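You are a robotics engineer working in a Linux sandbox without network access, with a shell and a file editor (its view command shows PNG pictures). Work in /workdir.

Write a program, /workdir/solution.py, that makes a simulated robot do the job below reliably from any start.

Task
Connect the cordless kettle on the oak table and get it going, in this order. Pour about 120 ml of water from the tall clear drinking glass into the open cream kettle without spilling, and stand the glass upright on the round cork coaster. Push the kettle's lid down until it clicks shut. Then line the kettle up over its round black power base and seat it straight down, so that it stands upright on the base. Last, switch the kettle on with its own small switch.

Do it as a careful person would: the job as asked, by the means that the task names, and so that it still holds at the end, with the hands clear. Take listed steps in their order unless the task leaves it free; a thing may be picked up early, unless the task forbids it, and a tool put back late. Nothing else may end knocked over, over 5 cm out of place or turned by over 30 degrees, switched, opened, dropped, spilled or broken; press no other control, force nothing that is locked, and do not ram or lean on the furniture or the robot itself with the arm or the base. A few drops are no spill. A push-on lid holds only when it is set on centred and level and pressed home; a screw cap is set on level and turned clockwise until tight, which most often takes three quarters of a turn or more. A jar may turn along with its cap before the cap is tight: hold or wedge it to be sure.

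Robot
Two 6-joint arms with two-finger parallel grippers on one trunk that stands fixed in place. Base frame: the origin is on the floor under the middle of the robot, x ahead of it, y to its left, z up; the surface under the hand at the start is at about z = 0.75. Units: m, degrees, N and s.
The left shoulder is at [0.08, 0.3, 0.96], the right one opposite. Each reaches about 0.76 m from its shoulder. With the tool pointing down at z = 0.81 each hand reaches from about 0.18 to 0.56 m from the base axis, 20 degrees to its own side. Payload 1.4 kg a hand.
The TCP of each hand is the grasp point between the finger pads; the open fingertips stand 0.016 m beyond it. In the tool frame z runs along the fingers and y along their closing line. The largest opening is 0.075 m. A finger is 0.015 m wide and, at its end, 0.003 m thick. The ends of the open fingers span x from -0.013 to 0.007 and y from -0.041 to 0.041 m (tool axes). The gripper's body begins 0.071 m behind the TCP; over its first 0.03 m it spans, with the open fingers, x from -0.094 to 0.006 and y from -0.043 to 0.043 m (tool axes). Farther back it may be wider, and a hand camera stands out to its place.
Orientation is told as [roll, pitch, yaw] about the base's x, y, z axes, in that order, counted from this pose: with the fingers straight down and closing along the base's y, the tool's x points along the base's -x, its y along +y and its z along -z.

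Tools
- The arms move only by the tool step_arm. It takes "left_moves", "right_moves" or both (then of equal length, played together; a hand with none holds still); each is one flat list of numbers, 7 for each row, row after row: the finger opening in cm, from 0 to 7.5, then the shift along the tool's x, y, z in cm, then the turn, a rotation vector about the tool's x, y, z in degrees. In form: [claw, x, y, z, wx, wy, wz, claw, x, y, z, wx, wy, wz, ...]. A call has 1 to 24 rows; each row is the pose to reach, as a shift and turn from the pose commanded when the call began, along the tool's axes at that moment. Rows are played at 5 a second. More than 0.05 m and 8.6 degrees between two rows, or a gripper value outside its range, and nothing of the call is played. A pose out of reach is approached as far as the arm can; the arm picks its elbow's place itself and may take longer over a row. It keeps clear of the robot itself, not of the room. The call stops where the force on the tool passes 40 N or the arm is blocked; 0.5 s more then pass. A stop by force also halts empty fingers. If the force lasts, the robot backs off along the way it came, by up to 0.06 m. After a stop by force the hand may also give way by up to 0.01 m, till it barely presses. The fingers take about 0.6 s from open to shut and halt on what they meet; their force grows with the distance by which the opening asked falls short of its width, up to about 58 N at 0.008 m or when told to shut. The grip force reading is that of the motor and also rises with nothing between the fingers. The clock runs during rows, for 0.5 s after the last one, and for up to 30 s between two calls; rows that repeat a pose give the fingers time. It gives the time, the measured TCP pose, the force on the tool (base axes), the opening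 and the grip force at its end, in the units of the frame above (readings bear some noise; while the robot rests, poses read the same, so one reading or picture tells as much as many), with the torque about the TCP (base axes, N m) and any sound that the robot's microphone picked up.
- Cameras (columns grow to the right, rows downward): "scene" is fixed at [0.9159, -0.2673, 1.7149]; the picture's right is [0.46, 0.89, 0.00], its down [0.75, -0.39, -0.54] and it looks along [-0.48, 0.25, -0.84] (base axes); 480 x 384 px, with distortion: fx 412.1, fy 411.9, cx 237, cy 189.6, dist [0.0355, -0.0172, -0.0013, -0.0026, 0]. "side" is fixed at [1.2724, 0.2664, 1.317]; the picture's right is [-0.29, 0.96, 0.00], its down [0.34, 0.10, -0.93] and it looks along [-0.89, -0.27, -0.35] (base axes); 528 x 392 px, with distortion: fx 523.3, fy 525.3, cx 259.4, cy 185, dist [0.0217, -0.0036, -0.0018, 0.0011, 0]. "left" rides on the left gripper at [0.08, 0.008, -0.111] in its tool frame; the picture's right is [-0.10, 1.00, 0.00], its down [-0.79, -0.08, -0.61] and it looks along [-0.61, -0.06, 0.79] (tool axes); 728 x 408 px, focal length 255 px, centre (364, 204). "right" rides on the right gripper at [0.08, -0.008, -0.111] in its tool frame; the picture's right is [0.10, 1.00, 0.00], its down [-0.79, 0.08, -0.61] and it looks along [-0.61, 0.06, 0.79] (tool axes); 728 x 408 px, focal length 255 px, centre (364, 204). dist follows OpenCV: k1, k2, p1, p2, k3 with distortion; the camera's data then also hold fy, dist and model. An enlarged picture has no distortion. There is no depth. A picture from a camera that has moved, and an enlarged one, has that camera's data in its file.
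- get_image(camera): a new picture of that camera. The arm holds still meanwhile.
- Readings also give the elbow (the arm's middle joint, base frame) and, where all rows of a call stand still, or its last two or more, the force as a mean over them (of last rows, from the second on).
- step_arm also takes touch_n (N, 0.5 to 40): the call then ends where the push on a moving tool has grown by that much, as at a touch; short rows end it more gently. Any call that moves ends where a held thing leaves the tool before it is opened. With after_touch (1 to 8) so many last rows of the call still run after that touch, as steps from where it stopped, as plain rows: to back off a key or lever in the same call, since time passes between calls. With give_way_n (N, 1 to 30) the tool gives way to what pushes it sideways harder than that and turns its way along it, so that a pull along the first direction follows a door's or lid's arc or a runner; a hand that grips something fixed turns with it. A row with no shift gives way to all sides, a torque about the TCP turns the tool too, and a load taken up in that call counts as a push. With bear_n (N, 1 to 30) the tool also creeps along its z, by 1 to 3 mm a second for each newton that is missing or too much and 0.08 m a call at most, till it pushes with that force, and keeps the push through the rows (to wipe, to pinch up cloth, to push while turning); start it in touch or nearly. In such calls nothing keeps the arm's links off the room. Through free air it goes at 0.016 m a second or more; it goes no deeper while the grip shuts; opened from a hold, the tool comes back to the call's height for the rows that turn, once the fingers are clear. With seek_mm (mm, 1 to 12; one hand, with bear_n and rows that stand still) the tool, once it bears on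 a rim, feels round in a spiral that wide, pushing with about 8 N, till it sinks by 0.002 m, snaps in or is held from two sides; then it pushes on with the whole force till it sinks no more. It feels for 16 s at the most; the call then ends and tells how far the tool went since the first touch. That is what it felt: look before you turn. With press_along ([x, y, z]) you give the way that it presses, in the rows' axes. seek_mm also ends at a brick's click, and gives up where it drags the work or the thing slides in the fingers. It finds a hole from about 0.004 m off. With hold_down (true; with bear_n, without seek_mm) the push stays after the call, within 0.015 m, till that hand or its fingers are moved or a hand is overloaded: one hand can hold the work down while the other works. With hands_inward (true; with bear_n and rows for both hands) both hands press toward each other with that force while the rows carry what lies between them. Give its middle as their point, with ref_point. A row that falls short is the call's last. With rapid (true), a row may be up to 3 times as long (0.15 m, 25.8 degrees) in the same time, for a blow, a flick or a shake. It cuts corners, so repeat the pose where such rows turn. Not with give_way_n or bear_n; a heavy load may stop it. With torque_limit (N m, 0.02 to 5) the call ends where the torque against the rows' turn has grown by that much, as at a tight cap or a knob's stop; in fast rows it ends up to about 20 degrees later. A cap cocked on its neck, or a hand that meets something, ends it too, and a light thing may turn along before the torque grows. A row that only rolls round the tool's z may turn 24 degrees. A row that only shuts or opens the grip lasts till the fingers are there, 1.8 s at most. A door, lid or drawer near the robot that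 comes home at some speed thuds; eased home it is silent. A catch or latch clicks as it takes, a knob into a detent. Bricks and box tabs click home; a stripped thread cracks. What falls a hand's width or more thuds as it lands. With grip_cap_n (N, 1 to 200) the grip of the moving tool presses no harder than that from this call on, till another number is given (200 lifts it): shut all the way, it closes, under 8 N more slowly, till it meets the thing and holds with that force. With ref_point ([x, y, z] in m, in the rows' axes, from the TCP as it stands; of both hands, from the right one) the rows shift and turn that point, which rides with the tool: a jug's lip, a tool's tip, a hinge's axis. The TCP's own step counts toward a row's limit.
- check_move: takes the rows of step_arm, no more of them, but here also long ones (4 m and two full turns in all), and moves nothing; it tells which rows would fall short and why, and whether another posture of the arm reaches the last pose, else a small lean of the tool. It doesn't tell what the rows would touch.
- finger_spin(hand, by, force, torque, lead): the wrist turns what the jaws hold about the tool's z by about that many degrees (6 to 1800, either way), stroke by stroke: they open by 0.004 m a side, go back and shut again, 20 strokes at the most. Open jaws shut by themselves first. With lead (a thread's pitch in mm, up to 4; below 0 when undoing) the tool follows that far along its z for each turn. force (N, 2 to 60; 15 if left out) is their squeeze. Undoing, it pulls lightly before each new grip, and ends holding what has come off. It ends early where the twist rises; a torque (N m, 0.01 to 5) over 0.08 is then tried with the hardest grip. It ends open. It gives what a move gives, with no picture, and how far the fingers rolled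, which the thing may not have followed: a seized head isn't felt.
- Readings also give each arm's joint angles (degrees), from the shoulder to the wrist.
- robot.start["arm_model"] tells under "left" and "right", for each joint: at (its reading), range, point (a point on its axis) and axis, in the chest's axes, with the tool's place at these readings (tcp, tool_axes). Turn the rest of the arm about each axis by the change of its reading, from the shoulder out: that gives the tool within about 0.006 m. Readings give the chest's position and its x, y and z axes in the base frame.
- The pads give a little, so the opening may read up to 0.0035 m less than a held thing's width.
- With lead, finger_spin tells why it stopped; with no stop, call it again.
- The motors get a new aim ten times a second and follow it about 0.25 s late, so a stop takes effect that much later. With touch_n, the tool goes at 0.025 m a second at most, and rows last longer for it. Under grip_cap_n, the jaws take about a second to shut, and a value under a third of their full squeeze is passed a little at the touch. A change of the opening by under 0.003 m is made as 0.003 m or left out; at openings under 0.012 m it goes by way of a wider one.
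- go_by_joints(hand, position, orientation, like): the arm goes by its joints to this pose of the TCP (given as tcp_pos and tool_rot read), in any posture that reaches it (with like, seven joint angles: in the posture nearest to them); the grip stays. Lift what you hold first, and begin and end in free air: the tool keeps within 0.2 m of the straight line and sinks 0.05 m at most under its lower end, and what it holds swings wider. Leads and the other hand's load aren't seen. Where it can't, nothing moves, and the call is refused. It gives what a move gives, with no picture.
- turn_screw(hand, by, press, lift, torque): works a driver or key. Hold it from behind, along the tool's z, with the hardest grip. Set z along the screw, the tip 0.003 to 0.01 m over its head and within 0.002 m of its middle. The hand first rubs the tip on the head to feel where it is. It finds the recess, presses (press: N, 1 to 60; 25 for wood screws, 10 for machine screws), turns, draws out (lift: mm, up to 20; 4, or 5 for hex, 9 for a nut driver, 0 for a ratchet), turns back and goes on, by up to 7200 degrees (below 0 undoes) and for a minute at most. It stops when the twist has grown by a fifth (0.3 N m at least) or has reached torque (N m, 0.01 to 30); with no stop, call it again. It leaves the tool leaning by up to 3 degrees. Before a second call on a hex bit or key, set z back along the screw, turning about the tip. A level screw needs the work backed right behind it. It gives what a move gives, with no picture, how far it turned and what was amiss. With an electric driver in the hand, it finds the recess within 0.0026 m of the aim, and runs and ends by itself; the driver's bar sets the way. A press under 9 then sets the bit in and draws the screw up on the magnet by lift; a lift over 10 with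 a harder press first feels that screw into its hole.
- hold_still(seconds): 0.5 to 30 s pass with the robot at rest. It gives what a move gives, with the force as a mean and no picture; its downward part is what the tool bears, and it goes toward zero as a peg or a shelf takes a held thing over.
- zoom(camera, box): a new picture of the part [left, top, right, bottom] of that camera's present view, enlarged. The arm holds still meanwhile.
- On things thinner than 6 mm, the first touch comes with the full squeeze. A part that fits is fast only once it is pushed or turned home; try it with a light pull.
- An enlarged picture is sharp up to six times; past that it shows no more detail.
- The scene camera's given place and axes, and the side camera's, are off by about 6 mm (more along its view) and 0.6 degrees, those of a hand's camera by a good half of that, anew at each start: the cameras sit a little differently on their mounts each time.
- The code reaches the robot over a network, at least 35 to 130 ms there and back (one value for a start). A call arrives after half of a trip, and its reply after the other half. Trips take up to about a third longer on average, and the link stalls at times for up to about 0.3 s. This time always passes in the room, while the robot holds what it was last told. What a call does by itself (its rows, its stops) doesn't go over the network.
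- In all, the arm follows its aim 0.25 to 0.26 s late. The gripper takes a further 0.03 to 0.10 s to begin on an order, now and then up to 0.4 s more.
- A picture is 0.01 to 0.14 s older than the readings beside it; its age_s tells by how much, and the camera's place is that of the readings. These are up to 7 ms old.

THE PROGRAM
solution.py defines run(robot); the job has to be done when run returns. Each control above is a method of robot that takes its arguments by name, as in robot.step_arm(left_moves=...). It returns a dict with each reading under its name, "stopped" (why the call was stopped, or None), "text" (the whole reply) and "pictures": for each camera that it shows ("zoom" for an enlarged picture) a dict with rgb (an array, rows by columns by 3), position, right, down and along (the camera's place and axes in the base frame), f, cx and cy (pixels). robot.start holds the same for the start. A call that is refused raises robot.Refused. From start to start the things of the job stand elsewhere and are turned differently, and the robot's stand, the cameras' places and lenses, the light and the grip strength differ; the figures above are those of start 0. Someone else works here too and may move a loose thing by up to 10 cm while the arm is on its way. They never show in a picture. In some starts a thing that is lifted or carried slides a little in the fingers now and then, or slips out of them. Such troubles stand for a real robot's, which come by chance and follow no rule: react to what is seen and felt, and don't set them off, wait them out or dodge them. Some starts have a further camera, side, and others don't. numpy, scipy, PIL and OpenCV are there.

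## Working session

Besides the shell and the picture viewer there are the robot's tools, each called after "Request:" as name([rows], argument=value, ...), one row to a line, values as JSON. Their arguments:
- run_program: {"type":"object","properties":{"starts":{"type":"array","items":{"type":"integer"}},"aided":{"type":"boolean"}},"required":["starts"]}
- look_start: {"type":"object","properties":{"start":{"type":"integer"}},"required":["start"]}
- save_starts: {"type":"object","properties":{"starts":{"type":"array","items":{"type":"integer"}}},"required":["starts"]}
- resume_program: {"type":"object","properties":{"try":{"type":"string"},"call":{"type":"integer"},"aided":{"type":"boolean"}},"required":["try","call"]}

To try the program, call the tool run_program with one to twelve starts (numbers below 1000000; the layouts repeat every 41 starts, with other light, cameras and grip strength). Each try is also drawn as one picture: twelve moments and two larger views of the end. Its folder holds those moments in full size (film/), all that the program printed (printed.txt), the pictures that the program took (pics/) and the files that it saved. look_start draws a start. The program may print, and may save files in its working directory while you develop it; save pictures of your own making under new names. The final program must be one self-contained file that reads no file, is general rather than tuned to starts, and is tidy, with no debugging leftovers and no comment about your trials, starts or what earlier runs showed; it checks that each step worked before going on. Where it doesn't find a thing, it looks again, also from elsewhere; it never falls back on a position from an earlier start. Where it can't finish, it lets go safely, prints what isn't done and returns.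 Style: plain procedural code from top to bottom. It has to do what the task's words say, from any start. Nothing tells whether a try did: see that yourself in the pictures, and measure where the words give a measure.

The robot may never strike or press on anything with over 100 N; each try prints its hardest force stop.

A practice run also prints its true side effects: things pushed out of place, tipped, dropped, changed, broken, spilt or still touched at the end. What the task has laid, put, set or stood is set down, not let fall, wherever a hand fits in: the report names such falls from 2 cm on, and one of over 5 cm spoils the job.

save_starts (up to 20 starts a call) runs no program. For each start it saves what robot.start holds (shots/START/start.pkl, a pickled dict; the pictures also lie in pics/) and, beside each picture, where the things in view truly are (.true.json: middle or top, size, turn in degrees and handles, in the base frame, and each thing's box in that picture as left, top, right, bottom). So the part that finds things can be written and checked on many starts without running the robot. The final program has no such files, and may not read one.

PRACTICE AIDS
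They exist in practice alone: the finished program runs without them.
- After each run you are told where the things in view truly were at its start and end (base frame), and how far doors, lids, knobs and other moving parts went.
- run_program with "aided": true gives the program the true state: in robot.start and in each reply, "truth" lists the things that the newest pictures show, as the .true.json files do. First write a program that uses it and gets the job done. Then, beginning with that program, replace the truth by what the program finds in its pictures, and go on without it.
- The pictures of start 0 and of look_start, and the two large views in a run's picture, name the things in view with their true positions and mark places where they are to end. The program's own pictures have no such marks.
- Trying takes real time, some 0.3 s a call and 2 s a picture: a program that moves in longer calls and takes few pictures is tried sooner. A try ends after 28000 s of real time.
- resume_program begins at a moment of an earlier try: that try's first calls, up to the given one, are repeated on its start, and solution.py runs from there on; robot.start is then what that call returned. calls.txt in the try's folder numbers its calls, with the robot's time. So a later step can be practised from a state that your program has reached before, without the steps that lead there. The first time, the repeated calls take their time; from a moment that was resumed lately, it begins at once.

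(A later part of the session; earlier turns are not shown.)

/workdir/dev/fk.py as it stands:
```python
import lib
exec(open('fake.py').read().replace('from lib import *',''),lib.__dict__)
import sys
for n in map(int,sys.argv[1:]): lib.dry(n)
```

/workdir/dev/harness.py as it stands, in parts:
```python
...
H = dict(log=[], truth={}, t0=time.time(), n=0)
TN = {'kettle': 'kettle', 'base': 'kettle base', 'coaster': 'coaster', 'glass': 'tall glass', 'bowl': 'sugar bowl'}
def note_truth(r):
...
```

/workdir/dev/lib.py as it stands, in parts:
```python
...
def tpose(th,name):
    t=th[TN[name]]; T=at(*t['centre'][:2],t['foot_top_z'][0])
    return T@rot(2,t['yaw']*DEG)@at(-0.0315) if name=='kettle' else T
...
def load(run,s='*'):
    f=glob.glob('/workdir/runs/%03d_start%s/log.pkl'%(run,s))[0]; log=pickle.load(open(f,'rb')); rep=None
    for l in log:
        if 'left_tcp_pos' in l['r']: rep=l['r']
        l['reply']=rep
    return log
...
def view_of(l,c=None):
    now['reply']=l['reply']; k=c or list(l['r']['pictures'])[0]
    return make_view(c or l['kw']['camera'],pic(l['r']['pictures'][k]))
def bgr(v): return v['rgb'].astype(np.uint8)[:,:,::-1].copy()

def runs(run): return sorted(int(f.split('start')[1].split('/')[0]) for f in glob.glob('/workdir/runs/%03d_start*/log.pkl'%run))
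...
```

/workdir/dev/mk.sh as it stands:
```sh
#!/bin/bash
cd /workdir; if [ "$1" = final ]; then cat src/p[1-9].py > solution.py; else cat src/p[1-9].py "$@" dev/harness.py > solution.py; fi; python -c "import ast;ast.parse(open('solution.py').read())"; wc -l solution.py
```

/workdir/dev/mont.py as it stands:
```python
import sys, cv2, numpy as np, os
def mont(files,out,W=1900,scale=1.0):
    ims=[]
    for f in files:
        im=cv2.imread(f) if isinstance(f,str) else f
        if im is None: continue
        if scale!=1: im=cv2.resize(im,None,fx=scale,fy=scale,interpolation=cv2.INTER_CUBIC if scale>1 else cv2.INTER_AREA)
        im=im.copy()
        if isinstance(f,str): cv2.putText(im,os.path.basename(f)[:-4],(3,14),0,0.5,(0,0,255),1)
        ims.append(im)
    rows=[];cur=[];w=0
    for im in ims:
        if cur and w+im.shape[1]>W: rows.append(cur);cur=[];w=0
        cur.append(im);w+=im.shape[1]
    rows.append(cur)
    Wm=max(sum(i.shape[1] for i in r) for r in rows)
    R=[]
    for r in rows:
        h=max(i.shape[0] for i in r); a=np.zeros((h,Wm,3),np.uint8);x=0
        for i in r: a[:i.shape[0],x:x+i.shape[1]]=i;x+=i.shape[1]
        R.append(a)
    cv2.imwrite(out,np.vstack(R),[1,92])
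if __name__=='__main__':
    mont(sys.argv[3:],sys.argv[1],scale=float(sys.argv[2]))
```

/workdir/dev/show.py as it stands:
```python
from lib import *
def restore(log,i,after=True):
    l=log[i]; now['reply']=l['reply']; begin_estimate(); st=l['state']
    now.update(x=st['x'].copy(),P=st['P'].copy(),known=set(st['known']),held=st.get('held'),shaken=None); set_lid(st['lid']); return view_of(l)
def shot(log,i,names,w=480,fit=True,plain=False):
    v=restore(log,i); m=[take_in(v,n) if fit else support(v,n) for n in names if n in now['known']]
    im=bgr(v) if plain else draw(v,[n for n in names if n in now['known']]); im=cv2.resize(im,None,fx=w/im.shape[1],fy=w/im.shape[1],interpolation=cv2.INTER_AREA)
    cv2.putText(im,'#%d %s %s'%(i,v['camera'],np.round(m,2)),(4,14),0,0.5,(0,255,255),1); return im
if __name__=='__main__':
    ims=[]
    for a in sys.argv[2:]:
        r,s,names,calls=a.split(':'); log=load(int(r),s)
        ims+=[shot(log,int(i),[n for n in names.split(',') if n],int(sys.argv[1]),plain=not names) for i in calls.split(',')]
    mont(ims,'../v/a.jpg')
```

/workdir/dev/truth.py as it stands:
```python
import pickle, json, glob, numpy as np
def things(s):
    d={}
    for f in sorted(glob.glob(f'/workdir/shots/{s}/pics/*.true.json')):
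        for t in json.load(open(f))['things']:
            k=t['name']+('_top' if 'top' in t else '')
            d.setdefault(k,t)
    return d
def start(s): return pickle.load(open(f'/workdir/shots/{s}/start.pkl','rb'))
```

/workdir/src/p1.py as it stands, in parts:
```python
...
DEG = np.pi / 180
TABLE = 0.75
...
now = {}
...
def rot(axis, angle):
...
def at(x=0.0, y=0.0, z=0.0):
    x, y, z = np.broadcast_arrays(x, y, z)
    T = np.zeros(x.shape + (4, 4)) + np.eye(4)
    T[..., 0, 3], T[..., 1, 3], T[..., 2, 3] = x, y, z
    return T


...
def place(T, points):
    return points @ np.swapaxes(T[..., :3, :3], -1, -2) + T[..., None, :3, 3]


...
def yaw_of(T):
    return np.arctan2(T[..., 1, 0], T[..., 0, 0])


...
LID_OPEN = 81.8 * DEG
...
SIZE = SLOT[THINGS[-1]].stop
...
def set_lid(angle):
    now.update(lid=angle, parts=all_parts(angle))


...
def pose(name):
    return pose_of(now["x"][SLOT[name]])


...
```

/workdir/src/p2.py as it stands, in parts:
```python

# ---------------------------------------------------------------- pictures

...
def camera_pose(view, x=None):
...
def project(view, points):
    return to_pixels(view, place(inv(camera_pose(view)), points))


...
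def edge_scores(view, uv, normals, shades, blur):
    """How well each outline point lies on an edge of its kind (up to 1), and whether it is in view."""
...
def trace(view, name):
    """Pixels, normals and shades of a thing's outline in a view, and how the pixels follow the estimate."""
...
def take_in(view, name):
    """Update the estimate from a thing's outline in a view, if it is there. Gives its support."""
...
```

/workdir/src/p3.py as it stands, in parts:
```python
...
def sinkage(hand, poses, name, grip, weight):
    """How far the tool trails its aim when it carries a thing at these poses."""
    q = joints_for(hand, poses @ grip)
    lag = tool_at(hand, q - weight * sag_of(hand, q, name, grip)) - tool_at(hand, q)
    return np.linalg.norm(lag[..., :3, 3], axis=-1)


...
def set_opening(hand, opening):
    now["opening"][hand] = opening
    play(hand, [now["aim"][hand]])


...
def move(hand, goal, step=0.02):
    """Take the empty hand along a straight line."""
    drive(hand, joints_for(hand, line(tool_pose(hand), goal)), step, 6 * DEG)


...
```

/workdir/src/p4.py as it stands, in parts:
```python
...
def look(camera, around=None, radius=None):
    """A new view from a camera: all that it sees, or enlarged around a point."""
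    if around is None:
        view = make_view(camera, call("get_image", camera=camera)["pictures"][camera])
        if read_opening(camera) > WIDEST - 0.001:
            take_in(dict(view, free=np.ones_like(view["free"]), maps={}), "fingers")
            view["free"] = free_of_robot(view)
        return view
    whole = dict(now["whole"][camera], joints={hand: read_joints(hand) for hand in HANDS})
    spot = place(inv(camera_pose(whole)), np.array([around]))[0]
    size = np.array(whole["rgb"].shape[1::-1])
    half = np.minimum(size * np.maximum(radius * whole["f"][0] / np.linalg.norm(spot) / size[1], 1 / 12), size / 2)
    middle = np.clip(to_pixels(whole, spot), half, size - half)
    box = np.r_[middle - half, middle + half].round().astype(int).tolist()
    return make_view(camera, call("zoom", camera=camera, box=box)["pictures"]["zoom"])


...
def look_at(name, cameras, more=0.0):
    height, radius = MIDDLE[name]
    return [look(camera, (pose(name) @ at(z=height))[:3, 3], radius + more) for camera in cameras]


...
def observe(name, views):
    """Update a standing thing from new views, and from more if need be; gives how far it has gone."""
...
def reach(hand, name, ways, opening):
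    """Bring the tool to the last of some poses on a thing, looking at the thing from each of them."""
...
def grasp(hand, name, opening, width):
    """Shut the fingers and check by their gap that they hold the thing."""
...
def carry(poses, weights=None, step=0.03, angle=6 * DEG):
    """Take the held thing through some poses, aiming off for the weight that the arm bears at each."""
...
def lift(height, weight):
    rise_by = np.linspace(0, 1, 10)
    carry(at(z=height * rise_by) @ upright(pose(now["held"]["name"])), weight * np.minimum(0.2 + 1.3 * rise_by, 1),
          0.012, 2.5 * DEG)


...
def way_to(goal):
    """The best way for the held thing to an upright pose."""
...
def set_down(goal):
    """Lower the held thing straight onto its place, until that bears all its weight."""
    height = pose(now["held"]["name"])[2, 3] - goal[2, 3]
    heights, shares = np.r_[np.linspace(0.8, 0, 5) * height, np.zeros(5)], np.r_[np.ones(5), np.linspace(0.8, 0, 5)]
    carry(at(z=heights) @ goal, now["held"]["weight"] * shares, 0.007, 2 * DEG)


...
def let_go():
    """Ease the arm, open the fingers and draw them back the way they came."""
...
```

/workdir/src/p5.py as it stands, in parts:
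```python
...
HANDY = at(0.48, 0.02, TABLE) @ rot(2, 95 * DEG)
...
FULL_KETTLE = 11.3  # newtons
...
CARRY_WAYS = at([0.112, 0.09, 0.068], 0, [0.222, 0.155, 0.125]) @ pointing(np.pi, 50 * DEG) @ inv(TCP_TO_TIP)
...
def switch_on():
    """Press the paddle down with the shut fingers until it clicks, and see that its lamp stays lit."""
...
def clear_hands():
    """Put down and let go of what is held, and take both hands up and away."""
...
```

View /workdir/v/a.jpg

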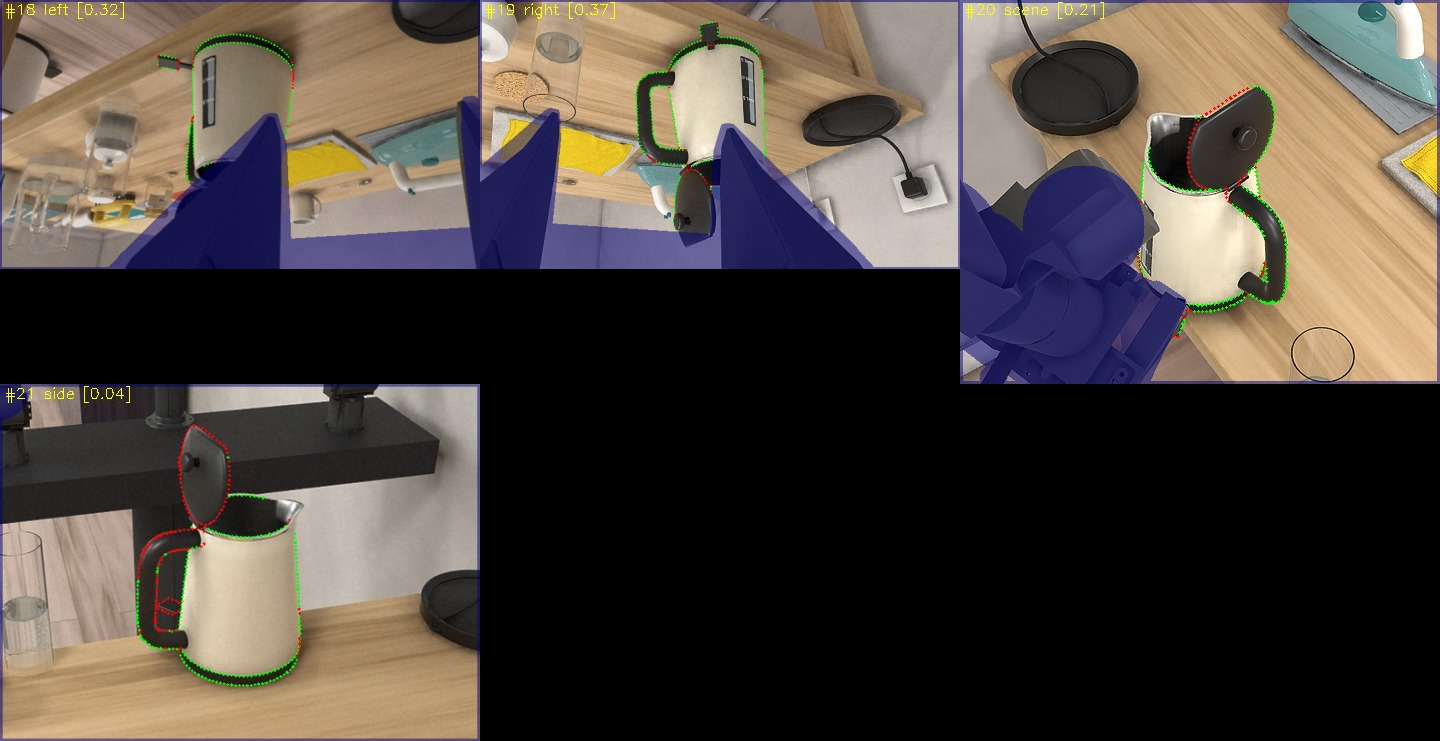

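```bash
cd /workdir/dev; cat blk.py | head -30; cat x_block.py | head -50; cat > tt.py <<'E'
from lib import *
for run in (22,21):
 for s in runs(run):
  log=load(run,s); tr=open('/workdir/runs/%03d_start%d/trace.txt'%(run,s)).read().split('\n')
  for l in tr:
    if 'grasp left kettle grip [ 7' in l or 'grasp left kettle grip [ 8' in l:
        i=int(l.split()[0][1:])+1; r=log[i]['r']; r0=log[i-1]['r']
        rows=np.array(log[i]['kw']['left_moves']).reshape(-1,7)
        now['reply']=r0; A=log[i]['aim']['left']; goal=place(A,rows[-1:,1:4]/100)[0]
        print(run,s,i,len(rows),'tcp',np.round(r0['left_tcp_pos'],2),'cmd %.0f'%(10*np.linalg.norm(rows[-1,1:4])),'lag',((goal-r['left_tcp_pos'])*1000).round(),'rose %.0f'%(1000*(r['left_tcp_pos'][2]-r0['left_tcp_pos'][2])),'F',r['left_force'],'foot',log[i]['truth']['kettle']['foot_top_z'][0],'BLOCK' if r['stopped'] else '', 'dt %.1f'%(r['time']-r0['time']))
E
python tt.py
```

```text
from lib import *
rows=[]
for run in map(int,sys.argv[1:]):
  for s in runs(run):
    log=load(run,s)
    for i,l in enumerate(log):
        if l['name']!='step_arm': continue
        (k,v),=[(k,v) for k,v in l['kw'].items() if 'moves' in k]; h=k.split('_')[0]; R=np.reshape(v,(-1,7))
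        P=at(*(R[:,1:4]/100).T); P[:,:3,:3]=Rotation.from_rotvec(R[:,4:]*DEG).as_matrix(); A0=l['aim'][h]; A=np.concatenate([[A0],A0@P])
        now['reply']=log[i-1]['reply']; M0=read_pose(h); now['reply']=l['reply']; M1=read_pose(h)
        e0=(A0-M0)[:3,3]; e1=(A[-1]-M1)[:3,3]; r0=M0[:3,:3]@turn_between(M0,A0)/DEG; r1=M1[:3,:3]@turn_between(M1,A[-1])/DEG
        d=(A[-1]-A[-2])[:3,3]; D=(A[-1]-A0)[:3,3]
        blocked='blocked' in (l['r']['stopped'] or '')
        rows.append((blocked,run,s,i,h[0],len(R),np.linalg.norm(e0)*1000,np.linalg.norm(e1)*1000,np.linalg.norm(e1-e0)*1000,np.linalg.norm(r0),np.linalg.norm(r1),np.linalg.norm(r1-r0),e1@unit(d)*1000,(e1-e0)@unit(d)*1000,np.linalg.norm(d)*1000,(e1*1000).round(),(e0*1000).round(),(d*1000).round(),(D*1000).round()))
def show(r): print(r[:6],'e0 %.0f e1 %.0f de %.0f | r0 %.1f r1 %.1f dr %.1f | along %.0f %.0f step %.0f'%r[6:15],*r[15:])
for r in rows:
    if r[0]: show(r)
for key in (7,8,10,11,12):
    print('top',key)
    for r in sorted([r for r in rows if not r[0]],key=lambda r:-r[key])[:3]: show(r)
print('right, lag>38')
for r in rows:
    if r[4]=='r' and r[7]>38 and r[2]!=1 and r[5]>11: show(r)

def run(robot):
    now.update(robot=robot, reply=robot.start, clicks=0, aim={}, opening={'right':0.0}, trim={'right':np.zeros(6)})
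    h='right'
    def sync(T):
        turns = Rotation.from_matrix(T[:3, :3] @ FINGERS_DOWN).as_euler("xyz", True)
        call("go_by_joints", hand=h, position=T[:3, 3].tolist(), orientation=turns.tolist(), like=list(now["reply"][h + "_joint angles"])); now['aim'][h]=T
    def go(P):
        try: play(h,P)
        except RuntimeError: return 'XX'
        e=(P[-1]-read_pose(h))[:3,3]; return '%.0f/%.0f/%.0fN'%(1000*np.linalg.norm(e),np.linalg.norm(turn_between(P[-1],read_pose(h)))/DEG,now['reply'][h+'_force'][2])
    sync(at(0.6,-0.2,1.1)@pointing(40*DEG,25*DEG))
    for x,d in ((0.55,20),(0.6,15),(0.63,0),(0.68,-10)):
        T=at(x,-0.28,1.14)@pointing(0,d*DEG); out=[]
        Z=lambda *zs:[at(z=z/1000)@T for z in zs]
        for name,P in (('up2',Z(2,4,6,8,10)),('still',Z(0,0)),('side',[at(y=y)@T for y in (0.01,0.02,0.03)]),('down',Z(-10,-20,-30)),('downup',Z(-15,-30,-45,-35)),('rot',[T@rot(2,a*DEG) for a in (4,8,12,16)]),('upstill',Z(10,20,20,20,20,20)),('pitch',[T@rot(1,-a*DEG) for a in (1,2,3,4)])):
            sync(at(z=-0.03)@T); a=go(Z(-20,-10,0))
            out.append('%s %s>%s'%(name,a,go(P) if a!='XX' else ''))
        print(x,d,' | '.join(out))
22 13 130 12 tcp [0.47 0.09 0.89] cmd 110 lag [ 25. -29.  81.] rose 24 F [-4.7, 2.2, -16.1] foot 0.763  dt 3.0
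22 14 172 11 tcp [0.47 0.1  0.89] cmd 100 lag [ 13. -29.  62.] rose 35 F [-4.3, 1.9, -14.0] foot 0.777  dt 2.8
22 14 236 11 tcp [0.39 0.34 0.9 ] cmd 92 lag [24. 21. 50.] rose 35 F [0.4, -1.7, -15.2] foot 0.794  dt 2.8
22 14 279 12 tcp [0.4  0.35 0.9 ] cmd 95 lag [22. 20. 51.] rose 35 F [0.3, -1.1, -14.5] foot 0.793  dt 3.1
22 15 132 12 tcp [0.48 0.09 0.9 ] cmd 112 lag [ 25. -28.  83.] rose 25 F [0.7, -0.1, -17.6] foot 0.764  dt 3.0
22 16 147 11 tcp [0.48 0.13 0.88] cmd 97 lag [ 16. -26.  65.] rose 27 F [-1.0, 0.3, -13.8] foot 0.768  dt 2.8
22 19 147 12 tcp [0.48 0.09 0.89] cmd 103 lag [ 17. -28.  70.] rose 26 F [-0.7, -0.1, -14.6] foot 0.766  dt 3.1
22 22 116 12 tcp [0.47 0.08 0.88] cmd 104 lag [ 17. -30.  67.] rose 32 F [-2.7, 0.7, -13.3] foot 0.773  dt 3.0
22 25 145 11 tcp [0.48 0.1  0.89] cmd 97 lag [ 13. -26.  62.] rose 31 F [-3.7, 1.0, -15.5] foot 0.771  dt 2.8
22 26 116 13 tcp [ 0.43 -0.04  0.9 ] cmd 128 lag [ 32. -48. 110.] rose 14 F [-0.8, 0.6, -1.3] foot 0.748 BLOCK dt 3.7
22 26 150 13 tcp [ 0.43 -0.04  0.9 ] cmd 128 lag [ 32. -47. 110.] rose 13 F [0.5, 1.3, -1.4] foot 0.748 BLOCK dt 3.7
22 26 185 14 tcp [ 0.42 -0.03  0.9 ] cmd 130 lag [ 33. -47. 113.] rose 13 F [-0.3, 1.0, -1.9] foot 0.748 BLOCK dt 3.9
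22 26 220 13 tcp [ 0.42 -0.03  0.9 ] cmd 128 lag [ 33. -47. 112.] rose 13 F [-0.3, 1.8, -2.0] foot 0.748 BLOCK dt 3.7
22 26 254 14 tcp [ 0.42 -0.02  0.9 ] cmd 129 lag [ 35. -46. 112.] rose 14 F [-2.5, 1.6, -5.0] foot 0.748 BLOCK dt 3.9
22 31 114 12 tcp [0.47 0.07 0.89] cmd 104 lag [ 17. -30.  69.] rose 29 F [-0.4, 0.6, -14.2] foot 0.769  dt 3.0
22 32 147 12 tcp [0.48 0.08 0.88] cmd 108 lag [ 22. -29.  71.] rose 30 F [-2.6, 1.4, -14.0] foot 0.769  dt 3.0
22 38 163 12 tcp [0.49 0.1  0.89] cmd 105 lag [ 20. -30.  73.] rose 28 F [-2.1, 0.6, -13.9] foot 0.768  dt 3.0
21 0 128 12 tcp [0.48 0.09 0.88] cmd 105 lag [ 19. -30.  72.] rose 30 F [-7.7, 1.8, -14.7] foot 0.771  dt 2.9
21 1 150 12 tcp [0.48 0.08 0.89] cmd 104 lag [ 16. -29.  69.] rose 29 F [-6.2, 1.7, -15.4] foot 0.77  dt 2.9
21 3 156 11 tcp [0.48 0.11 0.89] cmd 98 lag [ 12. -27.  62.] rose 32 F [-2.2, 0.8, -14.9] foot 0.773  dt 2.8
21 5 143 12 tcp [0.48 0.09 0.88] cmd 102 lag [ 15. -29.  64.] rose 31 F [0.4, 0.5, -13.0] foot 0.773  dt 3.0
21 10 128 12 tcp [0.47 0.08 0.88] cmd 103 lag [ 19. -30.  69.] rose 28 F [-7.6, 2.1, -16.1] foot 0.769  dt 3.0
21 11 129 12 tcp [0.45 0.07 0.89] cmd 103 lag [ 17. -29.  70.] rose 28 F [0.2, -0.1, -14.7] foot 0.767  dt 3.1
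21 12 118 11 tcp [0.46 0.08 0.89] cmd 100 lag [ 13. -28.  62.] rose 33 F [-3.7, 1.1, -13.3] foot 0.774  dt 2.8
21 19 166 12 tcp [0.48 0.09 0.89] cmd 104 lag [ 18. -28.  74.] rose 25 F [1.0, 0.6, -15.1] foot 0.765  dt 3.1
```

```bash
cd /workdir/dev; cat > tu.py <<'E'
from show import *
ims=[]
for run,s in ((22,14),(22,25),(22,31),(22,38),(21,0),(21,3)):
    log=load(run,s)
    for i in (11,15):
        v=restore(log,i); B=tpose(log[i]['truth'],'base'); u=project(v,B[None,:3,3]+[0,0,0.03])[0]
        r=v['f'][0]*0.17/np.linalg.norm(camera_pose(v)[:3,3]-B[:3,3])
        M=np.array([[125/r,0,125-u[0]*125/r],[0,125/r,125-u[1]*125/r]])
        im=cv2.warpAffine(bgr(v),M,(250,250),flags=cv2.INTER_CUBIC); im=(255*(im/255.)**0.6).astype(np.uint8)
        cv2.putText(im,'%d %s y%d'%(s,v['camera'],log[i]['truth']['kettle base']['yaw']),(4,14),0,0.5,(0,255,255),1); ims.append(im)
cv2.imwrite('../v/a.jpg',np.vstack([np.hstack(ims[0::2]),np.hstack(ims[1::2])]))
E
python tu.py; ls ../runs/022_start31/film ../runs/022_start31/pics | head -30; for s in 14 25 31; do grep -E "observe_held|observe (kettle|base)" ../runs/022_start$s/trace.txt | tail -9 | sed -E 's/grip.*est/est/' | cut -c1-170; echo; done
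```

```text
../runs/022_start31/film:
00_0s.png
01_12s.png
02_42s.png
03_55s.png
04_67s.png
05_88s.png
06_103s.png
07_121s.png
08_138s.png
09_156s.png
10_189s.png
11_205s.png

../runs/022_start31/pics:
000_left.json
000_left.png
000_right.json
000_right.png
000_scene.json
000_scene.png
000_side.json
000_side.png
013_left.json
013_left.png
014_right.json
014_right.png
015_zoom.json
015_zoom.png
016_zoom.json
#286 380s observe base 3mm le:0.23 ri:0.36 sc:0.39 si:0.41 est [0.437 0.415 0.75 ] y-0 t0.0 | true err [ 6. -4.] foot 0.750 y-113 t0.0 age 0
#291 384s observe_held le:0.38 ri:0.42 sc:0.41 si:0.43 est [0.438 0.411 0.81 ] y-111 t0.9 | true err [ 5. -2.] foot 0.809 y-110 t1.0 age 0
#291 384s observe base 0mm le:0.00 ri:0.37 sc:0.40 si:0.42 est [0.437 0.415 0.75 ] y-0 t0.0 | true err [ 6. -4.] foot 0.750 y-113 t0.0 age 0
#296 389s observe_held le:0.48 ri:0.37 sc:0.45 si:0.37 est [0.442 0.417 0.773] y-110 t0.7 | true err [ 5. -3.] foot 0.771 y-110 t1.0 age 0
#296 389s observe base 0mm le:0.25 ri:0.28 sc:0.32 si:0.38 est [0.437 0.416 0.75 ] y-0 t0.0 | true err [ 6. -3.] foot 0.750 y-113 t0.0 age 0
#303 395s observe base 0mm le:0.00 ri:0.29 sc:0.32 si:0.38 est [0.437 0.415 0.75 ] y-0 t0.0 | true err [ 6. -4.] foot 0.750 y-113 t0.0 age 0
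#303 395s observe kettle 1mm le:0.32 ri:0.32 sc:0.41 si:0.40 est [0.443 0.416 0.772] y-110 t0.7 | true err [ 6. -4.] foot 0.771 y-110 t1.0 age 0
#307 401s observe kettle 1mm le:0.34 est [0.442 0.417 0.772] y-110 t0.7 | true err [ 5. -3.] foot 0.771 y-110 t1.0 age 0
#309 403s observe kettle 1mm le:0.38 est [0.441 0.417 0.772] y-110 t0.7 | true err [ 4. -3.] foot 0.771 y-110 t1.0 age 0

#147 207s observe_held le:0.21 ri:0.27 est [0.466 0.024 0.78 ] y89 t2.4 | true err [-1. -5.] foot 0.771 y89 t3.0 age 0
#152 213s observe_held le:0.34 ri:0.37 sc:0.27 si:0.41 est [0.482 0.355 0.807] y-116 t0.3 | true err [ 0. -2.] foot 0.807 y-115 t0.0 age 0
#152 213s observe base 0mm le:0.00 ri:0.30 sc:0.34 si:0.36 est [0.481 0.358 0.75 ] y0 t0.0 | true err [ 0. -3.] foot 0.750 y-89 t0.0 age 0
#157 218s observe_held le:0.48 ri:0.36 sc:0.26 si:0.36 est [0.483 0.366 0.775] y-114 t1.5 | true err [ 1. -2.] foot 0.770 y-114 t2.0 age 0
#157 218s observe base 6mm le:-0.00 ri:0.24 sc:0.35 si:0.32 est [0.48  0.364 0.75 ] y0 t0.0 | true err [ 0. -4.] foot 0.750 y-85 t0.0 age 0
#164 224s observe base 3mm le:0.02 ri:0.29 sc:0.36 si:0.33 est [0.48  0.368 0.75 ] y0 t0.0 | true err [ 0. -3.] foot 0.750 y-83 t0.0 age 0
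#164 224s observe kettle 8mm le:0.34 ri:0.25 sc:0.37 si:0.43 est [0.483 0.37  0.772] y-112 t4.8 | true err [ 0. -3.] foot 0.759 y-111 t5.0 age 0
#168 230s observe kettle 1mm le:0.27 est [0.483 0.371 0.772] y-111 t4.8 | true err [ 0. -2.] foot 0.759 y-111 t5.0 age 0
#170 232s observe kettle 1mm le:0.37 est [0.483 0.372 0.772] y-111 t4.8 | true err [ 0. -1.] foot 0.759 y-111 t5.0 age 0

#116 162s observe_held le:0.16 ri:0.31 est [ 0.473 -0.001  0.777] y94 t2.3 | true err [ 2. -4.] foot 0.769 y94 t3.0 age 0
#121 167s observe_held le:0.37 ri:0.40 sc:0.44 si:0.28 est [0.535 0.302 0.809] y-125 t0.9 | true err [ 4. -2.] foot 0.809 y-125 t1.0 age 0
#121 167s observe base 0mm le:0.00 ri:0.33 sc:0.40 si:0.32 est [0.535 0.307 0.75 ] y-0 t0.0 | true err [ 4. -4.] foot 0.750 y-103 t0.0 age 0
#126 173s observe_held le:0.50 ri:0.43 sc:0.47 si:0.36 est [0.538 0.307 0.772] y-125 t0.5 | true err [ 3. -3.] foot 0.771 y-125 t1.0 age 0
#126 173s observe base 0mm le:0.07 ri:0.28 sc:0.38 si:0.30 est [0.535 0.307 0.75 ] y0 t0.0 | true err [ 4. -4.] foot 0.750 y-103 t0.0 age 0
#133 178s observe base 0mm le:0.00 ri:0.31 sc:0.39 si:0.31 est [0.535 0.307 0.75 ] y-0 t0.0 | true err [ 4. -4.] foot 0.750 y-103 t0.0 age 0
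#133 178s observe kettle 1mm le:0.34 ri:0.29 sc:0.43 si:0.38 est [0.538 0.306 0.772] y-125 t0.4 | true err [ 4. -3.] foot 0.770 y-125 t1.0 age 0
#137 186s observe kettle 1mm le:0.34 est [0.538 0.305 0.772] y-126 t0.4 | true err [ 3. -4.] foot 0.770 y-125 t1.0 age 0
#139 188s observe kettle 1mm le:0.32 est [0.538 0.305 0.772] y-126 t0.4 | true err [ 3. -4.] foot 0.770 y-125 t1.0 age 0
```

View /workdir/v/a.jpg

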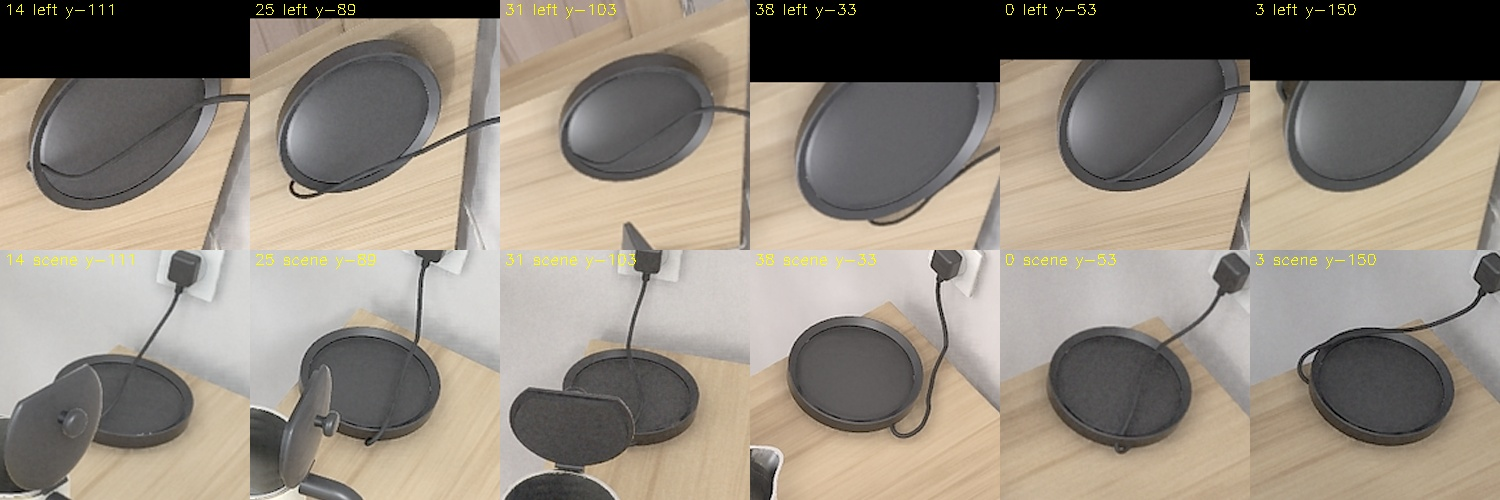

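```bash
cd /workdir; cat > dev/x_sw.py <<'E'

def seat_kettle(): pass
STEPS = [("switch", switch_on)]
E
dev/mk.sh dev/x_sw.py
```

```text
1868 solution.py
```

Request:
run_program(starts=[13], aided=true)

```text
start 13: the program ran to its end; ended at 157 s after 123 calls; force stops 0; side effects: none; picture: runs/023_start13/film.png
truly, at the start (base frame, m): tall glass middle [0.574, -0.153, 0.838], turned -133.0 degrees; kettle middle [0.533, -0.003, 0.848], turned -174.0 degrees; coaster middle [0.662, -0.279, 0.753], turned 93.0 degrees; kettle lid middle [0.511, -0.006, 1.006], turned to 81.8 degrees (shut 0.0, open 82.0); kettle base top [0.549, 0.238, 0.767], turned 142.0 degrees; kettle switch middle [0.499, 0.091, 0.772], turned to 0.0 degrees (shut 0.0, open 14.0); kettle base cord middle [0.473, 0.369, 0.778]; sugar bowl lid middle [0.53, -0.41, 0.826], turned 90.0 degrees; kettle plug middle [0.52, 0.458, 0.89], turned 0.0 degrees; sugar bowl middle [0.53, -0.41, 0.782], turned 90.0 degrees; kettle base middle [0.549, 0.238, 0.761], turned 142.0 degrees; water jug middle [0.55, -0.65, 0.855], turned 120.0 degrees; iron plug middle [0.77, 0.458, 0.89], turned 0.0 degrees; upholstery button middle [0.775, -0.44, 0.758], turned 90.0 degrees
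truly, at the end (base frame, m): tall glass middle [0.574, -0.153, 0.838], turned -133.0 degrees; kettle middle [0.533, -0.003, 0.848], turned -174.0 degrees; coaster middle [0.662, -0.279, 0.753], turned 93.0 degrees; kettle lid middle [0.511, -0.006, 1.006], turned to 81.8 degrees (shut 0.0, open 82.0); kettle base top [0.549, 0.238, 0.767], turned 142.0 degrees; kettle switch middle [0.499, 0.091, 0.772], turned to 0.0 degrees (shut 0.0, open 14.0); kettle plug middle [0.52, 0.458, 0.89], turned 0.0 degrees; kettle base cord middle [0.473, 0.369, 0.778]; sugar bowl lid middle [0.53, -0.41, 0.826], turned 90.0 degrees; sugar bowl middle [0.53, -0.41, 0.782], turned 90.0 degrees; kettle base middle [0.549, 0.238, 0.761], turned 142.0 degrees
truly, parts that move: kettle lid turns from 0 (shut) to 82 (open) degrees: 81.8 at the start, 81.8 to 81.8 on the way, 81.8 at the end; kettle switch turns from 0 (shut) to 14 (open) degrees: 0 at the start, 0 to 14 on the way, 0 at the end; iron heat dial turns from 0 (shut) to 270 (open) degrees: 0 at the start, 0 to 0 on the way, 0 at the end
Trouble with switch: the switch's lamp is not lit.
Trouble with switch: the switch's lamp is not lit.
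Trouble with switch: the switch's lamp is not lit.
Trouble with switch: the switch's lamp is not lit.
Trouble with switch: the switch's lamp is not lit.
Not done: switch.
calls 123 sim 157.1 real 221 cpu 39
```

```bash
cd /workdir; cat > dev/x_sw.py <<'E'

STEPS = [("switch", switch_on)]
E
dev/mk.sh dev/x_sw.py
```

```text
1867 solution.py
```

Request:
run_program(starts=[22], aided=true)

```text
start 22: the program ran to its end; ended at 247 s after 183 calls; force stops 0; side effects: none; picture: runs/024_start22/film.png
truly, at the start (base frame, m): tall glass middle [0.371, -0.224, 0.838], turned -23.0 degrees; kettle middle [0.479, -0.011, 0.848], turned 81.0 degrees; coaster middle [0.506, -0.332, 0.753], turned 87.0 degrees; kettle lid middle [0.482, 0.011, 1.006], turned to 81.8 degrees (shut 0.0, open 82.0); kettle base top [0.424, 0.23, 0.767], turned -7.0 degrees; kettle switch middle [0.578, -0.002, 0.772], turned to 0.0 degrees (shut 0.0, open 14.0); kettle base cord middle [0.444, 0.383, 0.798]; sugar bowl lid middle [0.38, -0.36, 0.826], turned 90.0 degrees; kettle base middle [0.424, 0.23, 0.761], turned -7.0 degrees; sugar bowl middle [0.38, -0.36, 0.782], turned 90.0 degrees; upholstery button middle [0.625, -0.39, 0.758], turned 90.0 degrees; kettle plug middle [0.37, 0.508, 0.89], turned 0.0 degrees; upholstery button middle [0.67, -0.45, 0.758], turned 90.0 degrees; upholstery button middle [0.62, -0.5, 0.758], turned 90.0 degrees; iron plug middle [0.62, 0.508, 0.89], turned 0.0 degrees; armrest cover middle [0.77, -0.166, 0.765], its own corners [[0.894, -0.323, 0.765], [0.893, -0.029, 0.765], [0.666, -0.019, 0.769], [0.666, -0.311, 0.766]], 100% lying open
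truly, at the end (base frame, m): tall glass middle [0.371, -0.224, 0.838], turned -23.0 degrees; kettle middle [0.431, 0.059, 0.848], turned 96.0 degrees; coaster middle [0.506, -0.332, 0.753], turned 87.0 degrees; kettle lid middle [0.434, 0.031, 0.949], turned to -0.0 degrees (shut 0.0, open 82.0); kettle base top [0.424, 0.23, 0.767], turned -7.0 degrees; kettle switch middle [0.525, 0.093, 0.772], turned to 0.0 degrees (shut 0.0, open 14.0); sugar bowl lid middle [0.38, -0.36, 0.826], turned 90.0 degrees; kettle plug middle [0.37, 0.508, 0.89], turned 0.0 degrees; sugar bowl middle [0.38, -0.36, 0.782], turned 90.0 degrees; kettle base cord middle [0.444, 0.383, 0.798]; kettle base middle [0.424, 0.23, 0.761], turned -7.0 degrees; water jug middle [0.4, -0.6, 0.855], turned 120.0 degrees
truly, parts that move: kettle lid turns from 0 (shut) to 82 (open) degrees: 81.8 at the start, -0 to 81.9 on the way, -0 at the end; kettle switch turns from 0 (shut) to 14 (open) degrees: 0 at the start, 0 to 0 on the way, 0 at the end; iron heat dial turns from 0 (shut) to 270 (open) degrees: 0 at the start, 0 to 0 on the way, 0 at the end
Trouble with switch: the base is out of reach.
Trouble with switch: the base is out of reach.
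Trouble with switch: the base is out of reach.
Trouble with switch: the base is out of reach.
Trouble with switch: the base is out of reach.
Not done: switch.
calls 183 sim 246.7 real 347 cpu 37
```

```bash
cd /workdir; cat > dev/x_sw.py <<'E'

real_seat = seat_kettle
def off_base():
    global seat_kettle
    reach("left", "kettle", CARRY_WAYS, 0.045)
    set_opening("left", 0.028)
    move("left", pose("kettle") @ at(-0.015) @ CARRY_WAYS[-1], 0.005)
    grasp("left", "kettle", 0.045, 0.021)
    lift(0.045, FULL_KETTLE)
    goal = at(0.50, 0.04, TABLE) @ rot(2, 185 * DEG)
    carry(np.concatenate([way_to(at(z=0.035) @ goal), [at(z=0.047) @ goal]]), None, 0.045, 8 * DEG)
    set_down(goal)
    let_go()
    observe("kettle", [look("left")] + look_at("kettle", ["right"]))
    seat_kettle = lambda: None
    try:
        switch_on(); print("LIT OFF BASE")
    except RuntimeError as e: print("off base:", e)
    seat_kettle = real_seat
    clear_hands()
STEPS = [("lid", shut_lid), ("off", off_base), ("switch", lambda: switch_on())]
E
dev/mk.sh dev/x_sw.py
```

```text
1886 solution.py
```

Request:
run_program(starts=[22], aided=true)

```text
start 22: the program ran to its end; ended at 158 s after 118 calls; force stops 0; side effects: none; picture: runs/025_start22/film.png
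truly, at the start (base frame, m): tall glass middle [0.371, -0.224, 0.838], turned -23.0 degrees; kettle middle [0.479, -0.011, 0.848], turned 81.0 degrees; coaster middle [0.506, -0.332, 0.753], turned 87.0 degrees; kettle lid middle [0.482, 0.011, 1.006], turned to 81.8 degrees (shut 0.0, open 82.0); kettle base top [0.424, 0.23, 0.767], turned -7.0 degrees; kettle switch middle [0.578, -0.002, 0.772], turned to 0.0 degrees (shut 0.0, open 14.0); kettle base cord middle [0.444, 0.383, 0.798]; sugar bowl lid middle [0.38, -0.36, 0.826], turned 90.0 degrees; kettle base middle [0.424, 0.23, 0.761], turned -7.0 degrees; sugar bowl middle [0.38, -0.36, 0.782], turned 90.0 degrees; upholstery button middle [0.625, -0.39, 0.758], turned 90.0 degrees; kettle plug middle [0.37, 0.508, 0.89], turned 0.0 degrees; upholstery button middle [0.67, -0.45, 0.758], turned 90.0 degrees; upholstery button middle [0.62, -0.5, 0.758], turned 90.0 degrees; iron plug middle [0.62, 0.508, 0.89], turned 0.0 degrees; armrest cover middle [0.77, -0.166, 0.765], its own corners [[0.894, -0.323, 0.765], [0.893, -0.029, 0.765], [0.666, -0.019, 0.769], [0.666, -0.311, 0.766]], 100% lying open
truly, at the end (base frame, m): tall glass middle [0.371, -0.224, 0.838], turned -23.0 degrees; kettle middle [0.398, 0.206, 0.864], turned -135.0 degrees; coaster middle [0.506, -0.332, 0.753], turned 87.0 degrees; kettle lid middle [0.418, 0.226, 0.965], turned to -0.0 degrees (shut 0.0, open 82.0); kettle base top [0.424, 0.23, 0.767], turned -7.0 degrees; kettle switch middle [0.313, 0.257, 0.779], turned to 14.0 degrees (shut 0.0, open 14.0); sugar bowl lid middle [0.38, -0.36, 0.826], turned 90.0 degrees; kettle plug middle [0.37, 0.508, 0.89], turned 0.0 degrees; sugar bowl middle [0.38, -0.36, 0.782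], turned 90.0 degrees; kettle base cord middle [0.444, 0.383, 0.798]; kettle base middle [0.424, 0.23, 0.761], turned -7.0 degrees; water jug middle [0.4, -0.6, 0.855], turned 120.0 degrees
truly, parts that move: kettle lid turns from 0 (shut) to 82 (open) degrees: 81.8 at the start, -0 to 81.8 on the way, -0 at the end; kettle switch turns from 0 (shut) to 14 (open) degrees: 0 at the start, 0 to 14 on the way, 14 at the end; iron heat dial turns from 0 (shut) to 270 (open) degrees: 0 at the start, 0 to 0 on the way, 0 at the end
off base: the switch's lamp is not lit
All steps are done.
calls 118 sim 158.4 real 239 cpu 27
```

```bash
cd /workdir/dev; cat > tv.py <<'E'
from show import *
def raw(view,name):
    uv, normals, shades, _, _ = trace(view, name)
    if len(uv)<25: return 0
    return edge_scores(view, uv[None], normals, shades, 1.2)[0].sum()
for run in map(int,sys.argv[1:]):
 for s in runs(run):
  log=load(run,s); tr=open('/workdir/runs/%03d_start%d/trace.txt'%(run,s)).read().split('\n'); out=[]
  for l in [l for l in tr if ' see_lid ' in l][:3]:
    i=int(l.split()[0][1:]); j=i
    while log[j-1]['name'] in ('zoom','get_image') and j>i-(3 if 'side' in log[0]['r']['pictures'] else 2): j-=1
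    restore(log,j); base=now['x'].copy(),now['P'].copy()
    views=[view_of(log[k]) for k in range(j,i+1)]; R=[]
    for angle in (0.0,LID_OPEN):
        now.update(x=base[0].copy(),P=base[1].copy(),shaken=None); set_lid(angle); m=[];r=[]
        for v in views: m.append(take_in(v,'kettle')); r.append(raw(v,'kettle'))
        R.append((sum(m),np.array(r)))
    out.append('%s %.2f %.0f'%('O' if log[i]['truth']['kettle lid']['centre'][2]>0.99 else 'S',R[1][0]-R[0][0],(R[1][1]-R[0][1]).sum()))
  print(run,s,len(views),' | '.join(out),flush=True)
E
export OMP_NUM_THREADS=1 OPENBLAS_NUM_THREADS=1; (python tv.py 22 > o1.txt & python tv.py 21 > o2.txt; wait); cat o1.txt o2.txt
```

```text
22 13 4 O 0.63 183 | O 0.06 88 | S -0.49 -71
22 14 4 O 0.47 120 | O 0.71 199 | S -0.90 -148
22 15 4 O 0.43 114 | O 0.25 103 | S -0.75 -110
22 16 4 O 0.70 151 | O 0.58 227 | S -0.81 -126
22 19 4 O 0.20 90 | O 0.60 182 | S -0.70 -102
22 20 4 O -0.04 22 | O -0.02 41 | O -0.02 42
22 22 4 O 0.55 167 | O 0.32 162 | S -0.70 -94
22 25 4 O 0.30 108 | O 1.05 213 | S -0.90 -141
22 26 4 O 0.53 191 | O 0.53 182 | S -0.59 -116
22 31 4 O 0.58 174 | O 0.51 172 | S -0.60 -78
22 32 4 O 0.46 205 | O 0.57 164 | S -0.90 -103
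22 38 4 O 0.25 92 | O 0.35 166 | S -0.58 -74
21 0 4 O 0.53 162 | O 0.21 133 | S -0.56 -97
21 1 4 O 0.54 167 | O 0.74 151 | S -0.60 -103
21 3 4 O 0.19 106 | O 0.34 170 | S -0.71 -101
21 5 4 O 0.47 182 | O 0.41 154 | S -0.90 -141
21 10 4 O 0.57 190 | O 0.11 116 | S -0.48 -51
21 11 4 O 0.56 202 | O 0.22 148 | S -0.61 -86
21 12 4 O 0.50 127 | O 0.23 118 | S -0.62 -69
21 19 4 O 0.19 88 | O 0.31 128 | S -0.71 -114
```

```bash
cd /workdir; for s in $(ls shots | sort -n); do ls shots/$s/pics 2>/dev/null | grep -q side || ls shots/$s | grep -q side || echo -n "$s "; done; echo; ls shots/3 | head; cat dev/fall.sh; cat > dev/tw.py <<'E'
from lib import *
now.update(x=np.zeros(SIZE))
g=CARRY_WAYS[-1]
for K in (HANDY,at(0.456,-0.1,TABLE)@rot(2,109*DEG),at(0.48,0.0,TABLE)@rot(2,95*DEG),at(0.52,0.0,TABLE)@rot(2,95*DEG),at(0.52,-0.04,TABLE)@rot(2,95*DEG),at(0.6,0.21,TABLE)@rot(2,220*DEG),at(0.6,0.21,TABLE)@rot(2,180*DEG),at(0.6,0.41,TABLE)@rot(2,220*DEG),at(0.68,0.3,TABLE)@rot(2,200*DEG),at(0.43,0.41,TABLE)@rot(2,250*DEG)):
    print(K[:2,3],round(yaw_of(K)/DEG),(1000*sinkage('left',(at(z=0.04)@K)[None],'kettle',g,FULL_KETTLE)).round())
E
cd dev; python tw.py
```

```text
pics
start.pkl
#!/bin/bash
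cd /workdir/dev; export OMP_NUM_THREADS=1 OPENBLAS_NUM_THREADS=1
(python fk.py $(seq 0 19) > ../v/f1.txt 2>&1 &  python fk.py $(seq 20 39) > ../v/f2.txt 2>&1; wait); cat ../v/f1.txt ../v/f2.txt | sed 's/\[122 ml.\] //; s/ calls.*//' | cut -c1-200
[0.48 0.02] 95 [69.]
[ 0.456 -0.1  ] 109 [97.]
[0.48 0.  ] 95 [72.]
[0.52 0.  ] 95 [74.]
[ 0.52 -0.04] 95 [80.]
[0.6  0.21] -140 [76.]
[0.6  0.21] 180 [105.]
[0.6  0.41] -140 [94.]
[0.68 0.3 ] -160 [109.]
[0.43 0.41] -110 [52.]
```

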